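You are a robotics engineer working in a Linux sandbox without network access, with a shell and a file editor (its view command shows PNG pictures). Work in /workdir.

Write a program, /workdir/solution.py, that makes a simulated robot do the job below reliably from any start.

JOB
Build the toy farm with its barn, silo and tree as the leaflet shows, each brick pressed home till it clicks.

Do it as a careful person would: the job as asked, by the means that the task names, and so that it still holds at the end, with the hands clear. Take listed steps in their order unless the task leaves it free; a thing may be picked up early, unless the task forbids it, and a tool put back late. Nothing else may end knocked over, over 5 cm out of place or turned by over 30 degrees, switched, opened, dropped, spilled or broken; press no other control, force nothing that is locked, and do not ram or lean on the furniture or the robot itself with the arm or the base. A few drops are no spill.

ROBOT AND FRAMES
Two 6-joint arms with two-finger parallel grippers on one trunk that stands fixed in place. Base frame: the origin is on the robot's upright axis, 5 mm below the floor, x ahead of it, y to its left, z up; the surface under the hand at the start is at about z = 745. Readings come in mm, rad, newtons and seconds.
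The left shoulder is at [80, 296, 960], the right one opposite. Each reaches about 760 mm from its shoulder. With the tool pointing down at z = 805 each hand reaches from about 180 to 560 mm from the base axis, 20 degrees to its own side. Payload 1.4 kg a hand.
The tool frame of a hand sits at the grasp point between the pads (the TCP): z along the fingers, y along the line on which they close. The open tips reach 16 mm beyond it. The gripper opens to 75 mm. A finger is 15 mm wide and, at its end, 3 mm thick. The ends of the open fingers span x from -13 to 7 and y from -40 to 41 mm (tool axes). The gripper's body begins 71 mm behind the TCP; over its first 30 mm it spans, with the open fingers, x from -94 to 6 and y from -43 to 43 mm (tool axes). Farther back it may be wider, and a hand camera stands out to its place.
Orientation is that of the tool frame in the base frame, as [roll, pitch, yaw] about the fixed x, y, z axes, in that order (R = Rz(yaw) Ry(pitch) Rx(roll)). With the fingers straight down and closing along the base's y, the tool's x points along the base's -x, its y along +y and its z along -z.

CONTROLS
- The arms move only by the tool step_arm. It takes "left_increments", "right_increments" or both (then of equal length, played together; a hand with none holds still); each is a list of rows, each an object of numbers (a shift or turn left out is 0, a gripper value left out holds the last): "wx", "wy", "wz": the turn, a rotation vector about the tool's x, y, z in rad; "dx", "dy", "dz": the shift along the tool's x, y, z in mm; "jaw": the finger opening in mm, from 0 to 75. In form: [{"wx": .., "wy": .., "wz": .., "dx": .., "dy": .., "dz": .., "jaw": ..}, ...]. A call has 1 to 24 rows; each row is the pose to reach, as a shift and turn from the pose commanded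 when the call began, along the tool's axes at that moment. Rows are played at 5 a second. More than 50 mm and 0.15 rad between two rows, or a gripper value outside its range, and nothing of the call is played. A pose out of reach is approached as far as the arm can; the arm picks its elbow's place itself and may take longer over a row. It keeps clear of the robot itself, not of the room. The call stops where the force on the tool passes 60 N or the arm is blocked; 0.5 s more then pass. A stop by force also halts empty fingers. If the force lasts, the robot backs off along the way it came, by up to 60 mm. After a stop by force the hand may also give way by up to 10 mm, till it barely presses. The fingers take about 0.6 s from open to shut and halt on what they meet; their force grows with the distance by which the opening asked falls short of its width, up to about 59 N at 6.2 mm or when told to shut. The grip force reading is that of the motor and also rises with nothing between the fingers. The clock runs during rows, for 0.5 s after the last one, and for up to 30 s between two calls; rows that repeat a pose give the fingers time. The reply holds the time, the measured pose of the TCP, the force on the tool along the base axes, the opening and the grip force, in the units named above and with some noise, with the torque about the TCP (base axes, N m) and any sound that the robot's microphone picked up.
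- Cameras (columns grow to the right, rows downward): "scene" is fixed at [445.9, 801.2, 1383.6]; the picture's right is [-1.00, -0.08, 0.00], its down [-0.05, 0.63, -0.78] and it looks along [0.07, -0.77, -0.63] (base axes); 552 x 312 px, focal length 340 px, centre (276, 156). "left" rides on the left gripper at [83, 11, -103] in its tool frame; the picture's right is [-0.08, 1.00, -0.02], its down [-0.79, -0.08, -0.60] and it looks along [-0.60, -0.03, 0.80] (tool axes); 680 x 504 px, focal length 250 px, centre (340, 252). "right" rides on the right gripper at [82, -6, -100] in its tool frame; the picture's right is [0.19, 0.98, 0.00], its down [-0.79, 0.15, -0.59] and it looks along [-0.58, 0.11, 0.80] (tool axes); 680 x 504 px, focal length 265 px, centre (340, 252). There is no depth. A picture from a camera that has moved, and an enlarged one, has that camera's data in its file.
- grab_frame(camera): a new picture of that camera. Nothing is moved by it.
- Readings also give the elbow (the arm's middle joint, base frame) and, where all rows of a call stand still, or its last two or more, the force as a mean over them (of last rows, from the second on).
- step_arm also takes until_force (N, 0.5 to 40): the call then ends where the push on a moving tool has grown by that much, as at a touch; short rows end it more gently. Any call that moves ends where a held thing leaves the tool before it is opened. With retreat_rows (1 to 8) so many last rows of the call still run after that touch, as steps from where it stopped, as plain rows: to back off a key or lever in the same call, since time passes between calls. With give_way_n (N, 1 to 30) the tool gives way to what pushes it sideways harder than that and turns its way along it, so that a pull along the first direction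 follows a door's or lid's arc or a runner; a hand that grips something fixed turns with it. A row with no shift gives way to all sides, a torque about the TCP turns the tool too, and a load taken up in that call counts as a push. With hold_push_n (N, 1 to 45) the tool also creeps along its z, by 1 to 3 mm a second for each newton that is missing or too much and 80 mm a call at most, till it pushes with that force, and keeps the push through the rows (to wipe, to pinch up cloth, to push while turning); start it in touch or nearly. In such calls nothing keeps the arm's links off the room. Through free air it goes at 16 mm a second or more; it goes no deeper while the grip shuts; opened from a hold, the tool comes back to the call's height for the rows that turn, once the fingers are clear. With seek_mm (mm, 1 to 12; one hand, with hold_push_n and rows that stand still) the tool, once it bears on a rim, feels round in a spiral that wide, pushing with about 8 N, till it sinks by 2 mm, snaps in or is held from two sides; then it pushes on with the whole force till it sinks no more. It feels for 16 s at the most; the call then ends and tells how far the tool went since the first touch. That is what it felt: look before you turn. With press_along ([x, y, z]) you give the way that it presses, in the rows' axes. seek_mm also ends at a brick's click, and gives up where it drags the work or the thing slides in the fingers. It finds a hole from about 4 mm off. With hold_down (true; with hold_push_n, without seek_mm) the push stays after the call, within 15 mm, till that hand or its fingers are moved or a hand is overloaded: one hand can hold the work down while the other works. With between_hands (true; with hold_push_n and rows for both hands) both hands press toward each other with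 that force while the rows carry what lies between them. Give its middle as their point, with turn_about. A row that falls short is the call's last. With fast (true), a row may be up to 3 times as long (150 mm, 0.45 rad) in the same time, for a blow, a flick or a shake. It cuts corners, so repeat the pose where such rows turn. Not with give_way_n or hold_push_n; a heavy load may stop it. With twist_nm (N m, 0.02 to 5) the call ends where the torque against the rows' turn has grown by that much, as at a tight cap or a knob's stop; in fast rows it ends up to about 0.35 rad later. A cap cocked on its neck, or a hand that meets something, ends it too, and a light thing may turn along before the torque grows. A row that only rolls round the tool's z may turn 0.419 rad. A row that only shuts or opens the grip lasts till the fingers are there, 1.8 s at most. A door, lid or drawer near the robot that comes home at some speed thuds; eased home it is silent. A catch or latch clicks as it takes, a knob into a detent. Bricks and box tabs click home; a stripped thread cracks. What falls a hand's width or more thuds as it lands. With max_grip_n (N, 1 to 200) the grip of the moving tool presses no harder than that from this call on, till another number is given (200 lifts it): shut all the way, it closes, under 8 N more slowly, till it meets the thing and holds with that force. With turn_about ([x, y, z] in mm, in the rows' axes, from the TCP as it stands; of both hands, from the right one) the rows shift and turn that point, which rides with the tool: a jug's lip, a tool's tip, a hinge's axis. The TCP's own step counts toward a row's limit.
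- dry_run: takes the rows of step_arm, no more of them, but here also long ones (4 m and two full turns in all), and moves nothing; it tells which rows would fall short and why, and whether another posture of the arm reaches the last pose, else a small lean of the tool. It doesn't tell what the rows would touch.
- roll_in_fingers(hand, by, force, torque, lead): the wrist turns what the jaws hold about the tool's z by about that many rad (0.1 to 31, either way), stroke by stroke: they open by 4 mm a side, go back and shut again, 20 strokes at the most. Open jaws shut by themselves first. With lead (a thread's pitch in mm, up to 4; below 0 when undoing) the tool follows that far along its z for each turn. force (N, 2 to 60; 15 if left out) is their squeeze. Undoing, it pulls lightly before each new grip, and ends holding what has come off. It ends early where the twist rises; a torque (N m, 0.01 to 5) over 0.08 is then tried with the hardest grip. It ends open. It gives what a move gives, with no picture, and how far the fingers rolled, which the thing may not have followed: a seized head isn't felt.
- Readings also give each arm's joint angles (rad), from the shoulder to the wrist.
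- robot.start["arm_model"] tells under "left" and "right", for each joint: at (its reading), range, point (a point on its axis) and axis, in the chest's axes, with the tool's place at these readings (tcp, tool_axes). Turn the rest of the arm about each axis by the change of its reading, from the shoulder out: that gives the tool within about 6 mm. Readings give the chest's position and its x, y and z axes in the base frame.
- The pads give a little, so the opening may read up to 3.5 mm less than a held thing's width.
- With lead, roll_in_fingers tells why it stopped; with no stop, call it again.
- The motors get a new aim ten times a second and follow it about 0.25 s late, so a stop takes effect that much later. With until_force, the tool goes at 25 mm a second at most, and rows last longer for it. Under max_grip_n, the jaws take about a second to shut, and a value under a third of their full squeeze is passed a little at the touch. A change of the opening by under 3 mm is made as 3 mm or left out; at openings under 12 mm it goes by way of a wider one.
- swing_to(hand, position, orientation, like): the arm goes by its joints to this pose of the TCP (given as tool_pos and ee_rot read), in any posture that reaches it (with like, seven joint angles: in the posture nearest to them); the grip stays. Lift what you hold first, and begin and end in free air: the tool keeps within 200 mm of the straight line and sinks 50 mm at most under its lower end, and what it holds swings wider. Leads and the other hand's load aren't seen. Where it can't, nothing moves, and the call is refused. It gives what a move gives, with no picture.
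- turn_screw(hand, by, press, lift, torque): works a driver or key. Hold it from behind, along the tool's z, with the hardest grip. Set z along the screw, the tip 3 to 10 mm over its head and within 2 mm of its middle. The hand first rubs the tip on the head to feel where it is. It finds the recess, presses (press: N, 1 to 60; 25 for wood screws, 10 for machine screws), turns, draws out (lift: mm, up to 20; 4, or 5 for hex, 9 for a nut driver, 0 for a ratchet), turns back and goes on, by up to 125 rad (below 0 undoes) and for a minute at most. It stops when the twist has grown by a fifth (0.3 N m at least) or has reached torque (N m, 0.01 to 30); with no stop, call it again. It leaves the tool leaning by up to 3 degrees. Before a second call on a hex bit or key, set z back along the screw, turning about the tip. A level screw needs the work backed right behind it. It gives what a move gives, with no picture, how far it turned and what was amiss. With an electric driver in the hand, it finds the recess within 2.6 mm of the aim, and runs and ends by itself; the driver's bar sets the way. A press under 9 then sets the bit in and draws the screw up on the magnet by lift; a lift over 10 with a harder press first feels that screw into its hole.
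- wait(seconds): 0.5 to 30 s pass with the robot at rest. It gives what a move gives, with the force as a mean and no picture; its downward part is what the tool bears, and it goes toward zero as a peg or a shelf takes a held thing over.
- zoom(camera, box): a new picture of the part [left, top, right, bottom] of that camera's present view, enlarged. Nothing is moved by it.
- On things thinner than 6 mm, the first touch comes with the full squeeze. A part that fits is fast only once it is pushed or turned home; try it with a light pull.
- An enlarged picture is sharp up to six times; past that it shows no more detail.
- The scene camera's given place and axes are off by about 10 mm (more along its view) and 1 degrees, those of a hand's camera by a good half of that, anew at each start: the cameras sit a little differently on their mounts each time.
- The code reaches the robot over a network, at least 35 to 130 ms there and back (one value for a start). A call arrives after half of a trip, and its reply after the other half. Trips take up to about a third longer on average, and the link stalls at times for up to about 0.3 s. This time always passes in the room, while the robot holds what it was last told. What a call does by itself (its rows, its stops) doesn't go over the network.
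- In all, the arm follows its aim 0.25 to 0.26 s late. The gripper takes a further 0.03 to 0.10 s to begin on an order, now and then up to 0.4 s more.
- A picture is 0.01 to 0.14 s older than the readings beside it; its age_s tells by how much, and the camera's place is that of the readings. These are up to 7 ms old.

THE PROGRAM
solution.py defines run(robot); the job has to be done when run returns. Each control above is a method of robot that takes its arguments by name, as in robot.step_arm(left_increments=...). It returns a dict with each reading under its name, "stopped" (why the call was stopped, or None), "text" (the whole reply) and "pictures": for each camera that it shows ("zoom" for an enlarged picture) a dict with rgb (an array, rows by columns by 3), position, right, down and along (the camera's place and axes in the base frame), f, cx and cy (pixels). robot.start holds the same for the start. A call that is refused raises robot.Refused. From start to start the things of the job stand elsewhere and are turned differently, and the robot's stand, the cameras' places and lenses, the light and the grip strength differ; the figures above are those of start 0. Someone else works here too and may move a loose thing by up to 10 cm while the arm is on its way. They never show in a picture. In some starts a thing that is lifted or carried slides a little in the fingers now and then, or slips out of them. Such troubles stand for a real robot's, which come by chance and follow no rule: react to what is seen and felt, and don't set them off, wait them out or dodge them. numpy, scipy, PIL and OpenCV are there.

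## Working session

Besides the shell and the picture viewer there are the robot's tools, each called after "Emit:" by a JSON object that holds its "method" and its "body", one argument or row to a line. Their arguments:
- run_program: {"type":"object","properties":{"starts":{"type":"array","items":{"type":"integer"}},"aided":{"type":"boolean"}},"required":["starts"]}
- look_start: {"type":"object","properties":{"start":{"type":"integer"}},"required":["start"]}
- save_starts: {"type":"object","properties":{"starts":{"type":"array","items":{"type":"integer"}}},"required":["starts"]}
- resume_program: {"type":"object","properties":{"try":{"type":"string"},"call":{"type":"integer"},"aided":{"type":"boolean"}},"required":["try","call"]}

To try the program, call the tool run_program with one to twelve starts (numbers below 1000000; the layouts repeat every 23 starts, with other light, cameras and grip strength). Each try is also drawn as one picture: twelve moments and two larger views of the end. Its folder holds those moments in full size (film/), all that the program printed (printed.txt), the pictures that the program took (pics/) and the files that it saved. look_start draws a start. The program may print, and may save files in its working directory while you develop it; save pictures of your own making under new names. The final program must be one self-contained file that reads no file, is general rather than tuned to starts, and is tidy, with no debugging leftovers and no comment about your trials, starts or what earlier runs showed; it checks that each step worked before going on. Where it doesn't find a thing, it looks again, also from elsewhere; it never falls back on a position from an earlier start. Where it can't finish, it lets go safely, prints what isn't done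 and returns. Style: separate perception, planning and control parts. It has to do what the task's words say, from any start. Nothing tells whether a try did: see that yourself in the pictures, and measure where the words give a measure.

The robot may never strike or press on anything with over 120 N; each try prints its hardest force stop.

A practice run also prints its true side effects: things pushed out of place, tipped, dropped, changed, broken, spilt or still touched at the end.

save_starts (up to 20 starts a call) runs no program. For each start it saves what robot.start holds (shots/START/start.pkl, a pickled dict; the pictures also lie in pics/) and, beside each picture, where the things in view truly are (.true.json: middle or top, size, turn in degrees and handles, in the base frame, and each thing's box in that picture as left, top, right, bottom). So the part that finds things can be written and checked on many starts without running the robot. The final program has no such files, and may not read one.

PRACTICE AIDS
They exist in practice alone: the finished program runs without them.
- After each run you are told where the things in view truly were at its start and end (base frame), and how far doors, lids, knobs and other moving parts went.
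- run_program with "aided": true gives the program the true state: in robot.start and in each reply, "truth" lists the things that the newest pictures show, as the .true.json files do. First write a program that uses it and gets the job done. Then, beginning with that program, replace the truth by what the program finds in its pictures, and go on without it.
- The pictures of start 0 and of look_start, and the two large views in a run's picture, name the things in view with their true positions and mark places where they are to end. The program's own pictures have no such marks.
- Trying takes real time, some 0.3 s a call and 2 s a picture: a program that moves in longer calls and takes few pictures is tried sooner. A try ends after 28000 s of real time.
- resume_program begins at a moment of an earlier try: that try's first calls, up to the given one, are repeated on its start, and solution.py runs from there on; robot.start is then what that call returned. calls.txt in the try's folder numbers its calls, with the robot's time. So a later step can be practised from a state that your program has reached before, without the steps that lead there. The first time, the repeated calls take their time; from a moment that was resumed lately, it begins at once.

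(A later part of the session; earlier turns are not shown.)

Emit:
{"method": "run_program", "body": {
  "starts": [149,150,151,152,153,154,155,156,157,158,159,162]
}}

```text
start 149: the program ran to its end; ended at 1144 s after 953 calls; force stops 0; side effects: none; picture: runs/038_start149/film.png
truly, at the start (base frame, mm): beige base plate middle [444.0, 62.0, 740.0], turned 20.0 degrees; red two-by-three brick middle [314.0, 297.0, 746.0], turned -92.0 degrees; yellow two-by-two brick middle [300.0, 381.0, 746.0], turned -106.0 degrees; red two-by-three brick middle [584.0, -4.0, 746.0], turned -159.0 degrees; red two-by-three brick middle [451.0, -307.0, 746.0], turned -105.0 degrees; white three-by-six building plate middle [347.0, 544.0, 740.0], turned -32.0 degrees; red two-by-three brick middle [251.0, 205.0, 746.0], turned 115.0 degrees; grey two-by-three sloped brick middle [437.0, -227.0, 746.0], turned 45.0 degrees; grey two-by-three sloped brick middle [618.0, -82.0, 746.0], turned 63.0 degrees; grey two-by-three sloped brick middle [521.0, -107.0, 746.0], turned 146.0 degrees; grey two-by-three sloped brick middle [638.0, -157.0, 746.0], turned 163.0 degrees; white two-by-three building tile middle [446.0, 502.0, 738.0], turned -81.0 degrees; blue round brick middle [351.0, 246.0, 746.0], turned -29.0 degrees; white round brick middle [303.0, 103.0, 746.0], turned 172.0 degrees; blue round brick middle [261.0, 319.0, 746.0], turned 144.0 degrees; white round brick middle [331.0, -19.0, 746.0], turned -6.0 degrees
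truly, at the end (base frame, mm): beige base plate middle [442.0, 68.0, 740.0], turned 22.0 degrees; red two-by-three brick middle [451.0, 45.0, 772.0], turned 113.0 degrees; red two-by-three brick middle [510.0, 70.0, 753.0], turned 113.0 degrees; yellow two-by-two brick middle [484.0, 50.0, 753.0], turned -157.0 degrees; red two-by-three brick middle [481.0, 58.0, 798.0], turned -67.0 degrees; red two-by-three brick middle [451.0, 45.0, 753.0], turned -68.0 degrees; white three-by-six building plate middle [481.0, 58.0, 785.0], turned 23.0 degrees; red two-by-three brick middle [510.0, 70.0, 772.0], turned 113.0 degrees; grey two-by-three sloped brick middle [510.0, 70.0, 797.0], turned 22.0 degrees; grey two-by-three sloped brick middle [466.0, 51.0, 817.0], turned -157.0 degrees; grey two-by-three sloped brick middle [451.0, 45.0, 798.0], turned -157.0 degrees; grey two-by-three sloped brick middle [496.0, 64.0, 817.0], turned 23.0 degrees; white two-by-three building tile middle [481.0, 58.0, 827.0], turned 112.0 degrees; blue round brick middle [395.0, 14.0, 753.0], turned -68.0 degrees; white round brick middle [395.0, 13.0, 810.0], turned -157.0 degrees; blue round brick middle [395.0, 13.0, 791.0], turned 23.0 degrees
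The farm is built.

start 150: the program ran to its end; ended at 1067 s after 846 calls; force stops 0; side effects: none; picture: runs/038_start150/film.png
truly, at the start (base frame, mm): beige base plate middle [391.0, -2.0, 741.0], turned 18.0 degrees; red two-by-three brick middle [531.0, -186.0, 747.0], turned 60.0 degrees; red two-by-three brick middle [559.0, 120.0, 747.0], turned -118.0 degrees; yellow two-by-two brick middle [581.0, -13.0, 747.0], turned -26.0 degrees; red two-by-three brick middle [364.0, 143.0, 747.0], turned -77.0 degrees; red two-by-three brick middle [256.0, 425.0, 747.0], turned -63.0 degrees; white three-by-six building plate middle [413.0, 374.0, 741.0], turned -86.0 degrees; red two-by-three brick middle [604.0, 476.0, 747.0], turned -25.0 degrees; grey two-by-three sloped brick middle [437.0, -332.0, 747.0], turned 96.0 degrees; grey two-by-three sloped brick middle [303.0, 528.0, 747.0], turned 107.0 degrees; grey two-by-three sloped brick middle [581.0, -133.0, 747.0], turned 61.0 degrees; grey two-by-three sloped brick middle [430.0, -241.0, 747.0], turned 45.0 degrees; white two-by-three building tile middle [557.0, 279.0, 739.0], turned 35.0 degrees; blue round brick middle [419.0, 497.0, 747.0], turned 176.0 degrees; white round brick middle [575.0, 180.0, 747.0], turned -38.0 degrees; blue round brick middle [505.0, 31.0, 747.0], turned 23.0 degrees
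truly, at the end (base frame, mm): beige base plate middle [383.0, -2.0, 741.0], turned 20.0 degrees; red two-by-three brick middle [452.0, -3.0, 754.0], turned 110.0 degrees; red two-by-three brick middle [452.0, -3.0, 773.0], turned -70.0 degrees; yellow two-by-two brick middle [424.0, -21.0, 754.0], turned 20.0 degrees; red two-by-three brick middle [392.0, -25.0, 754.0], turned -70.0 degrees; red two-by-three brick middle [392.0, -25.0, 773.0], turned -70.0 degrees; white three-by-six building plate middle [422.0, -14.0, 786.0], turned -160.0 degrees; red two-by-three brick middle [422.0, -14.0, 799.0], turned 110.0 degrees; grey two-by-three sloped brick middle [392.0, -25.0, 799.0], turned -160.0 degrees; grey two-by-three sloped brick middle [407.0, -19.0, 818.0], turned -160.0 degrees; grey two-by-three sloped brick middle [437.0, -8.0, 818.0], turned 20.0 degrees; grey two-by-three sloped brick middle [452.0, -3.0, 799.0], turned 20.0 degrees; white two-by-three building tile middle [422.0, -14.0, 828.0], turned -70.0 degrees; blue round brick middle [334.0, -54.0, 754.0], turned 110.0 degrees; white round brick middle [334.0, -54.0, 811.0], turned -70.0 degrees; blue round brick middle [334.0, -54.0, 792.0], turned -70.0 degrees
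The farm is built.

start 151: the program ran to its end; ended at 958 s after 785 calls; force stops 0; side effects: none; picture: runs/038_start151/film.png
truly, at the start (base frame, mm): beige base plate middle [517.0, 16.0, 748.0], turned -5.0 degrees; red two-by-three brick middle [545.0, 295.0, 755.0], turned -11.0 degrees; red two-by-three brick middle [542.0, 432.0, 755.0], turned 2.0 degrees; yellow two-by-two brick middle [315.0, 520.0, 755.0], turned 23.0 degrees; red two-by-three brick middle [381.0, 64.0, 755.0], turned -166.0 degrees; red two-by-three brick middle [592.0, -143.0, 755.0], turned -12.0 degrees; white three-by-six building plate middle [403.0, 190.0, 748.0], turned -92.0 degrees; red two-by-three brick middle [470.0, -105.0, 755.0], turned 106.0 degrees; grey two-by-three sloped brick middle [424.0, 322.0, 755.0], turned 136.0 degrees; grey two-by-three sloped brick middle [510.0, 224.0, 755.0], turned -84.0 degrees; grey two-by-three sloped brick middle [442.0, -255.0, 755.0], turned -173.0 degrees; grey two-by-three sloped brick middle [281.0, 370.0, 755.0], turned 16.0 degrees; white two-by-three building tile middle [658.0, 436.0, 746.0], turned 118.0 degrees; blue round brick middle [312.0, 23.0, 755.0], turned -168.0 degrees; white round brick middle [572.0, -210.0, 755.0], turned -117.0 degrees; blue round brick middle [466.0, 367.0, 755.0], turned 14.0 degrees
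truly, at the end (base frame, mm): beige base plate middle [418.0, 32.0, 748.0], turned -5.0 degrees; red two-by-three brick middle [356.0, 62.0, 780.0], turned -95.0 degrees; red two-by-three brick middle [420.0, 56.0, 780.0], turned -95.0 degrees; yellow two-by-two brick middle [389.0, 67.0, 761.0], turned -5.0 degrees; red two-by-three brick middle [420.0, 56.0, 761.0], turned -95.0 degrees; red two-by-three brick middle [388.0, 59.0, 806.0], turned 85.0 degrees; white three-by-six building plate middle [388.0, 59.0, 793.0], turned -5.0 degrees; red two-by-three brick middle [356.0, 62.0, 761.0], turned 85.0 degrees; grey two-by-three sloped brick middle [372.0, 60.0, 825.0], turned 175.0 degrees; grey two-by-three sloped brick middle [420.0, 56.0, 806.0], turned -5.0 degrees; grey two-by-three sloped brick middle [356.0, 62.0, 806.0], turned 175.0 degrees; grey two-by-three sloped brick middle [404.0, 57.0, 825.0], turned -5.0 degrees; white two-by-three building tile middle [388.0, 59.0, 836.0], turned 85.0 degrees; blue round brick middle [485.0, 58.0, 800.0], turned 175.0 degrees; white round brick middle [485.0, 58.0, 780.0], turned -95.0 degrees; blue round brick middle [485.0, 58.0, 761.0], turned -5.0 degrees
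The farm is built.

start 152: the program ran to its end; ended at 1459 s after 1268 calls; force stops 0; side effects: none; picture: runs/038_start152/film.png
truly, at the start (base frame, mm): beige base plate middle [405.0, -33.0, 744.0], turned -159.0 degrees; red two-by-three brick middle [330.0, -448.0, 750.0], turned 153.0 degrees; red two-by-three brick middle [563.0, 26.0, 750.0], turned -34.0 degrees; yellow two-by-two brick middle [551.0, -497.0, 750.0], turned 141.0 degrees; red two-by-three brick middle [567.0, -37.0, 750.0], turned -43.0 degrees; red two-by-three brick middle [493.0, 269.0, 750.0], turned 106.0 degrees; white three-by-six building plate middle [376.0, 151.0, 744.0], turned -74.0 degrees; red two-by-three brick middle [511.0, -295.0, 750.0], turned 2.0 degrees; grey two-by-three sloped brick middle [442.0, -518.0, 750.0], turned 134.0 degrees; grey two-by-three sloped brick middle [701.0, 338.0, 750.0], turned 115.0 degrees; grey two-by-three sloped brick middle [471.0, -191.0, 750.0], turned -64.0 degrees; grey two-by-three sloped brick middle [568.0, 228.0, 750.0], turned 47.0 degrees; white two-by-three building tile middle [687.0, 213.0, 742.0], turned 136.0 degrees; blue round brick middle [509.0, -382.0, 750.0], turned 155.0 degrees; white round brick middle [615.0, 63.0, 750.0], turned -91.0 degrees; blue round brick middle [550.0, 120.0, 750.0], turned -154.0 degrees
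truly, at the end (base frame, mm): beige base plate middle [399.0, -30.0, 744.0], turned -161.0 degrees; red two-by-three brick middle [407.0, -53.0, 757.0], turned 109.0 degrees; red two-by-three brick middle [438.0, -42.0, 802.0], turned -71.0 degrees; red two-by-three brick middle [468.0, -32.0, 776.0], turned -71.0 degrees; red two-by-three brick middle [407.0, -53.0, 776.0], turned 109.0 degrees; white three-by-six building plate middle [437.0, -42.0, 789.0], turned 19.0 degrees; grey two-by-three sloped brick middle [407.0, -53.0, 802.0], turned -161.0 degrees; grey two-by-three sloped brick middle [422.0, -47.0, 821.0], turned -161.0 degrees; grey two-by-three sloped brick middle [468.0, -32.0, 802.0], turned 19.0 degrees; grey two-by-three sloped brick middle [453.0, -37.0, 821.0], turned 19.0 degrees; white two-by-three building tile middle [438.0, -42.0, 832.0], turned 109.0 degrees; blue round brick middle [349.0, -81.0, 795.0], turned -161.0 degrees; white round brick middle [349.0, -81.0, 814.0], turned -71.0 degrees; blue round brick middle [349.0, -81.0, 757.0], turned -161.0 degrees; white round brick middle [349.0, -81.0, 776.0], turned -71.0 degrees; grey round brick middle [349.0, -81.0, 834.0], turned 19.0 degrees
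The farm is built.

start 153: the program ran to its end; ended at 1139 s after 880 calls; force stops 0; side effects: none; picture: runs/038_start153/film.png
truly, at the start (base frame, mm): beige base plate middle [533.0, 53.0, 753.0], turned 174.0 degrees; red two-by-three brick middle [554.0, 173.0, 760.0], turned 2.0 degrees; red two-by-three brick middle [378.0, 172.0, 760.0], turned 138.0 degrees; yellow two-by-two brick middle [373.0, 99.0, 760.0], turned 88.0 degrees; red two-by-three brick middle [531.0, -188.0, 760.0], turned 45.0 degrees; red two-by-three brick middle [640.0, -165.0, 760.0], turned 128.0 degrees; white three-by-six building plate middle [663.0, 106.0, 753.0], turned 77.0 degrees; red two-by-three brick middle [387.0, -264.0, 760.0], turned -62.0 degrees; grey two-by-three sloped brick middle [378.0, 283.0, 760.0], turned -170.0 degrees; grey two-by-three sloped brick middle [360.0, -38.0, 760.0], turned 147.0 degrees; grey two-by-three sloped brick middle [496.0, -72.0, 760.0], turned -179.0 degrees; grey two-by-three sloped brick middle [410.0, 424.0, 760.0], turned 166.0 degrees; white two-by-three building tile middle [565.0, 554.0, 751.0], turned 36.0 degrees; blue round brick middle [304.0, 141.0, 760.0], turned -123.0 degrees; white round brick middle [676.0, 204.0, 760.0], turned 145.0 degrees; blue round brick middle [618.0, 435.0, 760.0], turned 77.0 degrees
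truly, at the end (base frame, mm): beige base plate middle [410.0, 63.0, 753.0], turned 174.0 degrees; red two-by-three brick middle [412.0, 87.0, 766.0], turned -96.0 degrees; red two-by-three brick middle [349.0, 93.0, 766.0], turned 84.0 degrees; yellow two-by-two brick middle [381.0, 98.0, 766.0], turned 174.0 degrees; red two-by-three brick middle [349.0, 93.0, 785.0], turned 84.0 degrees; red two-by-three brick middle [381.0, 90.0, 811.0], turned -96.0 degrees; white three-by-six building plate middle [381.0, 90.0, 798.0], turned 174.0 degrees; red two-by-three brick middle [412.0, 87.0, 785.0], turned 84.0 degrees; grey two-by-three sloped brick middle [412.0, 87.0, 811.0], turned -6.0 degrees; grey two-by-three sloped brick middle [349.0, 93.0, 811.0], turned 174.0 degrees; grey two-by-three sloped brick middle [397.0, 89.0, 830.0], turned -6.0 degrees; grey two-by-three sloped brick middle [365.0, 92.0, 830.0], turned 174.0 degrees; white two-by-three building tile middle [381.0, 90.0, 841.0], turned -96.0 degrees; blue round brick middle [477.0, 88.0, 766.0], turned -96.0 degrees; white round brick middle [477.0, 88.0, 824.0], turned 174.0 degrees; blue round brick middle [477.0, 88.0, 805.0], turned -6.0 degrees
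The farm is built.

start 154: the program ran to its end; ended at 1187 s after 879 calls; force stops 0; side effects: none; picture: runs/038_start154/film.png
truly, at the start (base frame, mm): beige base plate middle [506.0, -135.0, 747.0], turned -102.0 degrees; red two-by-three brick middle [517.0, -359.0, 753.0], turned -80.0 degrees; red two-by-three brick middle [379.0, -113.0, 753.0], turned -132.0 degrees; yellow two-by-two brick middle [475.0, -256.0, 753.0], turned 145.0 degrees; red two-by-three brick middle [535.0, 231.0, 753.0], turned 38.0 degrees; red two-by-three brick middle [474.0, 311.0, 753.0], turned 148.0 degrees; white three-by-six building plate middle [673.0, 197.0, 747.0], turned 70.0 degrees; red two-by-three brick middle [359.0, 53.0, 753.0], turned -88.0 degrees; grey two-by-three sloped brick middle [304.0, -167.0, 753.0], turned -137.0 degrees; grey two-by-three sloped brick middle [453.0, -434.0, 753.0], turned -1.0 degrees; grey two-by-three sloped brick middle [355.0, 208.0, 753.0], turned 13.0 degrees; grey two-by-three sloped brick middle [374.0, -335.0, 753.0], turned 133.0 degrees; white two-by-three building tile middle [519.0, 119.0, 744.0], turned -87.0 degrees; blue round brick middle [275.0, -486.0, 753.0], turned -31.0 degrees; white round brick middle [604.0, 352.0, 753.0], turned -35.0 degrees; blue round brick middle [288.0, -75.0, 753.0], turned 171.0 degrees
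truly, at the end (base frame, mm): beige base plate middle [446.0, -133.0, 747.0], turned -103.0 degrees; red two-by-three brick middle [469.0, -139.0, 759.0], turned -13.0 degrees; red two-by-three brick middle [484.0, -76.0, 759.0], turned 167.0 degrees; yellow two-by-two brick middle [484.0, -109.0, 759.0], turned 167.0 degrees; red two-by-three brick middle [476.0, -107.0, 804.0], turned -13.0 degrees; red two-by-three brick middle [469.0, -139.0, 779.0], turned -13.0 degrees; white three-by-six building plate middle [476.0, -107.0, 791.0], turned 77.0 degrees; red two-by-three brick middle [484.0, -76.0, 779.0], turned 167.0 degrees; grey two-by-three sloped brick middle [480.0, -92.0, 823.0], turned 77.0 degrees; grey two-by-three sloped brick middle [484.0, -76.0, 804.0], turned 77.0 degrees; grey two-by-three sloped brick middle [473.0, -123.0, 823.0], turned -103.0 degrees; grey two-by-three sloped brick middle [469.0, -139.0, 804.0], turned -103.0 degrees; white two-by-three building tile middle [476.0, -107.0, 834.0], turned 167.0 degrees; blue round brick middle [462.0, -203.0, 798.0], turned -13.0 degrees; white round brick middle [462.0, -203.0, 817.0], turned 167.0 degrees; blue round brick middle [462.0, -203.0, 759.0], turned 77.0 degrees
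The farm is built.

start 155: the program ran to its end; ended at 1212 s after 983 calls; force stops 0; side effects: none; picture: runs/038_start155/film.png
truly, at the start (base frame, mm): beige base plate middle [542.0, 104.0, 748.0], turned -72.0 degrees; red two-by-three brick middle [443.0, -148.0, 754.0], turned -29.0 degrees; red two-by-three brick middle [457.0, -351.0, 754.0], turned -128.0 degrees; yellow two-by-two brick middle [615.0, 234.0, 754.0], turned 151.0 degrees; red two-by-three brick middle [402.0, -253.0, 754.0], turned 93.0 degrees; red two-by-three brick middle [630.0, -52.0, 754.0], turned -20.0 degrees; white three-by-six building plate middle [405.0, 318.0, 748.0], turned -17.0 degrees; red two-by-three brick middle [649.0, -278.0, 754.0], turned -149.0 degrees; grey two-by-three sloped brick middle [430.0, -4.0, 754.0], turned 51.0 degrees; grey two-by-three sloped brick middle [659.0, 10.0, 754.0], turned -16.0 degrees; grey two-by-three sloped brick middle [478.0, -241.0, 754.0], turned -11.0 degrees; grey two-by-three sloped brick middle [700.0, 454.0, 754.0], turned -8.0 degrees; white two-by-three building tile middle [378.0, 488.0, 746.0], turned -129.0 degrees; blue round brick middle [407.0, 385.0, 754.0], turned -4.0 degrees; white round brick middle [497.0, 375.0, 754.0], turned 40.0 degrees; blue round brick middle [605.0, 527.0, 754.0], turned 68.0 degrees
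truly, at the end (base frame, mm): beige base plate middle [454.0, 156.0, 748.0], turned -73.0 degrees; red two-by-three brick middle [458.0, 224.0, 780.0], turned 17.0 degrees; red two-by-three brick middle [477.0, 163.0, 761.0], turned -163.0 degrees; yellow two-by-two brick middle [475.0, 196.0, 761.0], turned 107.0 degrees; red two-by-three brick middle [458.0, 224.0, 761.0], turned -163.0 degrees; red two-by-three brick middle [468.0, 193.0, 805.0], turned 17.0 degrees; white three-by-six building plate middle [468.0, 193.0, 793.0], turned -73.0 degrees; red two-by-three brick middle [477.0, 163.0, 780.0], turned -163.0 degrees; grey two-by-three sloped brick middle [458.0, 224.0, 805.0], turned 107.0 degrees; grey two-by-three sloped brick middle [472.0, 178.0, 825.0], turned -73.0 degrees; grey two-by-three sloped brick middle [477.0, 163.0, 805.0], turned -73.0 degrees; grey two-by-three sloped brick middle [463.0, 209.0, 825.0], turned 107.0 degrees; white two-by-three building tile middle [468.0, 193.0, 835.0], turned -163.0 degrees; blue round brick middle [504.0, 104.0, 761.0], turned -73.0 degrees; white round brick middle [503.0, 104.0, 780.0], turned 17.0 degrees; blue round brick middle [503.0, 104.0, 799.0], turned 17.0 degrees
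The farm is built.

start 156: the program ran to its end; ended at 1028 s after 838 calls; force stops 0; side effects: none; picture: runs/038_start156/film.png
truly, at the start (base frame, mm): beige base plate middle [412.0, 127.0, 738.0], turned 17.0 degrees; red two-by-three brick middle [242.0, 414.0, 744.0], turned -64.0 degrees; red two-by-three brick middle [506.0, -79.0, 744.0], turned 108.0 degrees; yellow two-by-two brick middle [565.0, -35.0, 744.0], turned 11.0 degrees; red two-by-three brick middle [452.0, -210.0, 744.0], turned -90.0 degrees; red two-by-three brick middle [327.0, 508.0, 744.0], turned 89.0 degrees; white three-by-six building plate middle [329.0, 326.0, 738.0], turned 24.0 degrees; red two-by-three brick middle [603.0, 171.0, 744.0], turned -136.0 degrees; grey two-by-three sloped brick middle [462.0, -139.0, 744.0], turned 106.0 degrees; grey two-by-three sloped brick middle [351.0, -84.0, 744.0], turned 37.0 degrees; grey two-by-three sloped brick middle [375.0, -166.0, 744.0], turned 158.0 degrees; grey two-by-three sloped brick middle [412.0, 548.0, 744.0], turned 17.0 degrees; white two-by-three building tile middle [447.0, 275.0, 736.0], turned -90.0 degrees; blue round brick middle [640.0, -7.0, 744.0], turned 23.0 degrees; white round brick middle [389.0, 267.0, 744.0], turned 170.0 degrees; blue round brick middle [479.0, 475.0, 744.0], turned 74.0 degrees
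truly, at the end (base frame, mm): beige base plate middle [410.0, 132.0, 738.0], turned 18.0 degrees; red two-by-three brick middle [448.0, 119.0, 795.0], turned 108.0 degrees; red two-by-three brick middle [417.0, 109.0, 750.0], turned 108.0 degrees; yellow two-by-two brick middle [450.0, 111.0, 751.0], turned 18.0 degrees; red two-by-three brick middle [417.0, 109.0, 770.0], turned -72.0 degrees; red two-by-three brick middle [478.0, 128.0, 750.0], turned -72.0 degrees; white three-by-six building plate middle [448.0, 119.0, 782.0], turned 18.0 degrees; red two-by-three brick middle [478.0, 128.0, 770.0], turned -72.0 degrees; grey two-by-three sloped brick middle [432.0, 114.0, 815.0], turned -162.0 degrees; grey two-by-three sloped brick middle [417.0, 109.0, 795.0], turned -162.0 degrees; grey two-by-three sloped brick middle [463.0, 124.0, 815.0], turned 18.0 degrees; grey two-by-three sloped brick middle [478.0, 129.0, 795.0], turned 18.0 degrees; white two-by-three building tile middle [447.0, 119.0, 825.0], turned -72.0 degrees; blue round brick middle [358.0, 82.0, 789.0], turned 18.0 degrees; white round brick middle [358.0, 82.0, 770.0], turned 108.0 degrees; blue round brick middle [358.0, 82.0, 750.0], turned 18.0 degrees
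The farm is built.

start 157: the program ran to its end; ended at 1040 s after 824 calls; force stops 0; side effects: none; picture: runs/038_start157/film.png
truly, at the start (base frame, mm): beige base plate middle [418.0, 108.0, 749.0], turned -94.0 degrees; red two-by-three brick middle [529.0, -98.0, 756.0], turned -102.0 degrees; red two-by-three brick middle [372.0, 358.0, 756.0], turned -158.0 degrees; yellow two-by-two brick middle [458.0, -154.0, 756.0], turned 21.0 degrees; red two-by-three brick middle [291.0, -256.0, 756.0], turned -66.0 degrees; red two-by-three brick middle [577.0, 226.0, 756.0], turned 101.0 degrees; white three-by-six building plate middle [464.0, 458.0, 749.0], turned 95.0 degrees; red two-by-three brick middle [367.0, -255.0, 756.0], turned -178.0 degrees; grey two-by-three sloped brick middle [324.0, 584.0, 756.0], turned 120.0 degrees; grey two-by-three sloped brick middle [565.0, 121.0, 756.0], turned -127.0 degrees; grey two-by-three sloped brick middle [392.0, 285.0, 756.0], turned 3.0 degrees; grey two-by-three sloped brick middle [309.0, -9.0, 756.0], turned -131.0 degrees; white two-by-three building tile middle [323.0, 227.0, 747.0], turned -68.0 degrees; blue round brick middle [409.0, -28.0, 756.0], turned -47.0 degrees; white round brick middle [418.0, -301.0, 756.0], turned 136.0 degrees; blue round brick middle [626.0, -292.0, 756.0], turned -39.0 degrees
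truly, at the end (base frame, mm): beige base plate middle [414.0, 109.0, 749.0], turned -94.0 degrees; red two-by-three brick middle [438.0, 107.0, 781.0], turned -4.0 degrees; red two-by-three brick middle [442.0, 171.0, 762.0], turned 176.0 degrees; yellow two-by-two brick middle [448.0, 138.0, 762.0], turned -4.0 degrees; red two-by-three brick middle [442.0, 171.0, 782.0], turned 176.0 degrees; red two-by-three brick middle [438.0, 107.0, 762.0], turned -4.0 degrees; white three-by-six building plate middle [440.0, 139.0, 794.0], turned -94.0 degrees; red two-by-three brick middle [440.0, 139.0, 807.0], turned 176.0 degrees; grey two-by-three sloped brick middle [441.0, 155.0, 826.0], turned 86.0 degrees; grey two-by-three sloped brick middle [439.0, 123.0, 826.0], turned -94.0 degrees; grey two-by-three sloped brick middle [438.0, 107.0, 807.0], turned -94.0 degrees; grey two-by-three sloped brick middle [442.0, 171.0, 807.0], turned 86.0 degrees; white two-by-three building tile middle [440.0, 139.0, 837.0], turned -4.0 degrees; blue round brick middle [441.0, 43.0, 762.0], turned -4.0 degrees; white round brick middle [440.0, 43.0, 820.0], turned 176.0 degrees; blue round brick middle [440.0, 43.0, 801.0], turned -4.0 degrees
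The farm is built.

start 158: the program ran to its end; ended at 663 s after 510 calls; force stops 0; side effects: none; picture: runs/038_start158/film.png
truly, at the start (base frame, mm): beige base plate middle [454.0, 151.0, 749.0], turned 9.0 degrees; red two-by-three brick middle [405.0, 602.0, 755.0], turned -136.0 degrees; red two-by-three brick middle [627.0, 172.0, 755.0], turned -27.0 degrees; yellow two-by-two brick middle [446.0, -338.0, 755.0], turned -76.0 degrees; red two-by-three brick middle [605.0, 347.0, 755.0], turned -177.0 degrees; red two-by-three brick middle [429.0, 457.0, 755.0], turned 2.0 degrees; white three-by-six building plate middle [760.0, 457.0, 749.0], turned -39.0 degrees; red two-by-three brick middle [378.0, -96.0, 755.0], turned -34.0 degrees; grey two-by-three sloped brick middle [455.0, 32.0, 755.0], turned -55.0 degrees; grey two-by-three sloped brick middle [571.0, 498.0, 755.0], turned 67.0 degrees; grey two-by-three sloped brick middle [373.0, -164.0, 755.0], turned 9.0 degrees; grey two-by-three sloped brick middle [557.0, -178.0, 755.0], turned -18.0 degrees; white two-by-three building tile middle [712.0, 278.0, 747.0], turned 6.0 degrees; blue round brick middle [451.0, -32.0, 755.0], turned 159.0 degrees; white round brick middle [743.0, 367.0, 755.0], turned 41.0 degrees; blue round brick middle [630.0, -45.0, 755.0], turned -78.0 degrees
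truly, at the end (base frame, mm): beige base plate middle [485.0, 240.0, 749.0], turned 9.0 degrees; red two-by-three brick middle [489.0, 217.0, 762.0], turned -81.0 degrees; red two-by-three brick middle [627.0, 172.0, 755.0], turned -27.0 degrees; yellow two-by-two brick middle [522.0, 214.0, 762.0], turned 9.0 degrees; red two-by-three brick middle [489.0, 217.0, 781.0], turned 99.0 degrees; red two-by-three brick middle [552.0, 227.0, 762.0], turned -81.0 degrees; white three-by-six building plate middle [521.0, 222.0, 794.0], turned 9.0 degrees; red two-by-three brick middle [552.0, 227.0, 781.0], turned 99.0 degrees; grey two-by-three sloped brick middle [552.0, 227.0, 807.0], turned 9.0 degrees; grey two-by-three sloped brick middle [571.0, 498.0, 755.0], turned 67.0 degrees; grey two-by-three sloped brick middle [373.0, -164.0, 755.0], turned 9.0 degrees; grey two-by-three sloped brick middle [557.0, -178.0, 755.0], turned -18.0 degrees; white two-by-three building tile middle [712.0, 278.0, 747.0], turned 6.0 degrees; blue round brick middle [451.0, -32.0, 755.0], turned 159.0 degrees; white round brick middle [743.0, 367.0, 755.0], turned 41.0 degrees; blue round brick middle [630.0, -45.0, 755.0], turned -78.0 degrees
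Giving up: the red brick cannot be reached.
Not done: red brick of step 5, grey slope of step 5, grey slope of step 6, grey slope of step 6, white tile of step 7, blue round

start 159: the program ran to its end; ended at 953 s after 778 calls; force stops 0; side effects: none; picture: runs/038_start159/film.png
truly, at the start (base frame, mm): beige base plate middle [409.0, -100.0, 745.0], turned 124.0 degrees; red two-by-three brick middle [331.0, -432.0, 751.0], turned 139.0 degrees; red two-by-three brick middle [532.0, -529.0, 751.0], turned -75.0 degrees; yellow two-by-two brick middle [448.0, 388.0, 751.0], turned -18.0 degrees; red two-by-three brick middle [319.0, 122.0, 751.0], turned -23.0 degrees; red two-by-three brick middle [379.0, 235.0, 751.0], turned -18.0 degrees; white three-by-six building plate middle [551.0, 396.0, 745.0], turned -161.0 degrees; red two-by-three brick middle [583.0, 327.0, 751.0], turned -161.0 degrees; grey two-by-three sloped brick middle [501.0, 184.0, 751.0], turned -60.0 degrees; grey two-by-three sloped brick middle [472.0, -389.0, 751.0], turned -163.0 degrees; grey two-by-three sloped brick middle [594.0, -83.0, 751.0], turned -160.0 degrees; grey two-by-three sloped brick middle [400.0, -454.0, 751.0], turned -19.0 degrees; white two-by-three building tile middle [330.0, 305.0, 743.0], turned -128.0 degrees; blue round brick middle [497.0, -292.0, 751.0], turned -102.0 degrees; white round brick middle [409.0, -271.0, 751.0], turned -123.0 degrees; blue round brick middle [307.0, -214.0, 751.0], turned 104.0 degrees
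truly, at the end (base frame, mm): beige base plate middle [400.0, -102.0, 745.0], turned 123.0 degrees; red two-by-three brick middle [420.0, -90.0, 758.0], turned 33.0 degrees; red two-by-three brick middle [420.0, -89.0, 777.0], turned 33.0 degrees; yellow two-by-two brick middle [410.0, -58.0, 758.0], turned -57.0 degrees; red two-by-three brick middle [386.0, -36.0, 758.0], turned 32.0 degrees; red two-by-three brick middle [386.0, -36.0, 777.0], turned -148.0 degrees; white three-by-six building plate middle [403.0, -62.0, 790.0], turned 123.0 degrees; red two-by-three brick middle [403.0, -62.0, 803.0], turned -148.0 degrees; grey two-by-three sloped brick middle [412.0, -76.0, 822.0], turned -57.0 degrees; grey two-by-three sloped brick middle [386.0, -36.0, 803.0], turned 122.0 degrees; grey two-by-three sloped brick middle [395.0, -49.0, 822.0], turned 122.0 degrees; grey two-by-three sloped brick middle [420.0, -89.0, 803.0], turned -57.0 degrees; white two-by-three building tile middle [403.0, -62.0, 833.0], turned -147.0 degrees; blue round brick middle [461.0, -139.0, 796.0], turned -148.0 degrees; white round brick middle [461.0, -139.0, 777.0], turned -147.0 degrees; blue round brick middle [461.0, -139.0, 758.0], turned 33.0 degrees
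The farm is built.

start 162: the program ran to its end; ended at 1054 s after 825 calls; force stops 0; side effects: none; picture: runs/038_start162/film.png
truly, at the start (base frame, mm): beige base plate middle [494.0, -114.0, 749.0], turned -65.0 degrees; red two-by-three brick middle [466.0, -401.0, 755.0], turned -61.0 degrees; red two-by-three brick middle [498.0, 335.0, 755.0], turned -112.0 degrees; yellow two-by-two brick middle [320.0, -175.0, 755.0], turned -127.0 degrees; red two-by-three brick middle [671.0, 124.0, 755.0], turned -145.0 degrees; red two-by-three brick middle [606.0, 86.0, 755.0], turned -138.0 degrees; white three-by-six building plate middle [677.0, 347.0, 749.0], turned 138.0 degrees; red two-by-three brick middle [371.0, -398.0, 755.0], turned 178.0 degrees; grey two-by-three sloped brick middle [526.0, -487.0, 755.0], turned -117.0 degrees; grey two-by-three sloped brick middle [535.0, 136.0, 755.0], turned -8.0 degrees; grey two-by-three sloped brick middle [500.0, -250.0, 755.0], turned 3.0 degrees; grey two-by-three sloped brick middle [768.0, 222.0, 755.0], turned 34.0 degrees; white two-by-three building tile middle [392.0, 66.0, 747.0], turned -35.0 degrees; blue round brick middle [284.0, -529.0, 755.0], turned -139.0 degrees; white round brick middle [333.0, -244.0, 755.0], turned 143.0 degrees; blue round brick middle [551.0, -300.0, 755.0], turned -171.0 degrees
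truly, at the end (base frame, mm): beige base plate middle [441.0, -137.0, 749.0], turned -68.0 degrees; red two-by-three brick middle [463.0, -128.0, 762.0], turned -158.0 degrees; red two-by-three brick middle [439.0, -69.0, 781.0], turned -158.0 degrees; yellow two-by-two brick middle [458.0, -96.0, 762.0], turned -68.0 degrees; red two-by-three brick middle [451.0, -99.0, 807.0], turned -158.0 degrees; red two-by-three brick middle [463.0, -128.0, 781.0], turned -158.0 degrees; white three-by-six building plate middle [451.0, -99.0, 794.0], turned 112.0 degrees; red two-by-three brick middle [439.0, -69.0, 762.0], turned -158.0 degrees; grey two-by-three sloped brick middle [463.0, -128.0, 807.0], turned -68.0 degrees; grey two-by-three sloped brick middle [445.0, -84.0, 826.0], turned 112.0 degrees; grey two-by-three sloped brick middle [439.0, -69.0, 807.0], turned 112.0 degrees; grey two-by-three sloped brick middle [457.0, -114.0, 826.0], turned -68.0 degrees; white two-by-three building tile middle [451.0, -99.0, 837.0], turned 22.0 degrees; blue round brick middle [494.0, -185.0, 800.0], turned -158.0 degrees; white round brick middle [494.0, -185.0, 781.0], turned 112.0 degrees; blue round brick middle [494.0, -185.0, 762.0], turned -158.0 degrees
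The farm is built.
```

```bash
cd /workdir; python dev/sum.py '038_*' 330
```

```text
038_start149 1144s  x18 t xx12 18 24 30p 24p 18 18pp 24pp x18 24t 12 12 18 18 12t 12 x18 x12t
038_start150 1067s  18<122 yellow brick is not between the fingers>p 12t 18 18 18 xx.38 18p 12 x18 18 x18 18t 12 12 12 12 24t 18 12 12t
038_start151 958s pS 18 x18t<229 red brick is not between the fingers> 24 24 24 .<slid 334>.46 18p 18 24 24 18p 24t 12 12 30 18 12t 18 12 18t
038_start152 1459s  18 12t<158 red brick is not where it was> xx18 18 24 xxx.38 12p x18 24 24ddpp 30d xxxxx<795 white tile of step 7 does not go onto its studs> xxxxx<896 white tile of step 7 does not go onto its studs>p 24t 12 12 18p 12 18t 12 12 x12t
038_start153 1139s pS 18 24t .T248:24 24 18d .38 18p 30p 24 24p 18 24t 18 12 12p 18p 12td <slid 814>18 18 12t
038_start154 1187s pS 24 12t 24 18p 24dddd .38 24p 24 24p 30p .T554:24p 18t 18 18 18p 18 18t 18 18p 18t
038_start155 1212s pSp 18 xx12tp <slid 225>18p 18p 18 30 18dp 18p 12dp xx18dp <slid 639>18 18t x<POP717> 12p x12 12 18tp 12 12 12t
038_start156 1028s  18 18t 24 18 18 .38 24p x24 x24p .T478:24 24 24t 18 18d <slid 641>18 18 18t 18 12 xx18t
038_start157 1040s  x18p xx18t 18p 18 12 x30 x12p 12 12 18p 18 18t 12 12 12 12 12t 12 12 12t
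038_start158 663s <34 CALIBRATE AGAIN> 12p t 18 12 12d<298 white plate is not between the fingers>p 24 12<371 red brick cannot be reached><377 red brick cannot be reached><383 red brick cannot be reached><389 red brick cannot be reached><395 red brick cannot be reached><401 red brick cannot be reached><407 red brick cannot be reached><413 red bri
038_start159 953s  12 12t 18 12 18 x24 18 12 18 18 12 xxxxx<470 white tile of step 7 does not go onto its studs> xx12t 18 12  12p 12t 12p  12t
038_start162 1054s S<109 red brick is not where it was> 18 12t 24 18p 18d 30 12d 18<POP369>T370:24 18p 18dp 18 2430t 12 18 <slid 613><POP631>12 12 18tp 18p 12 12t
```

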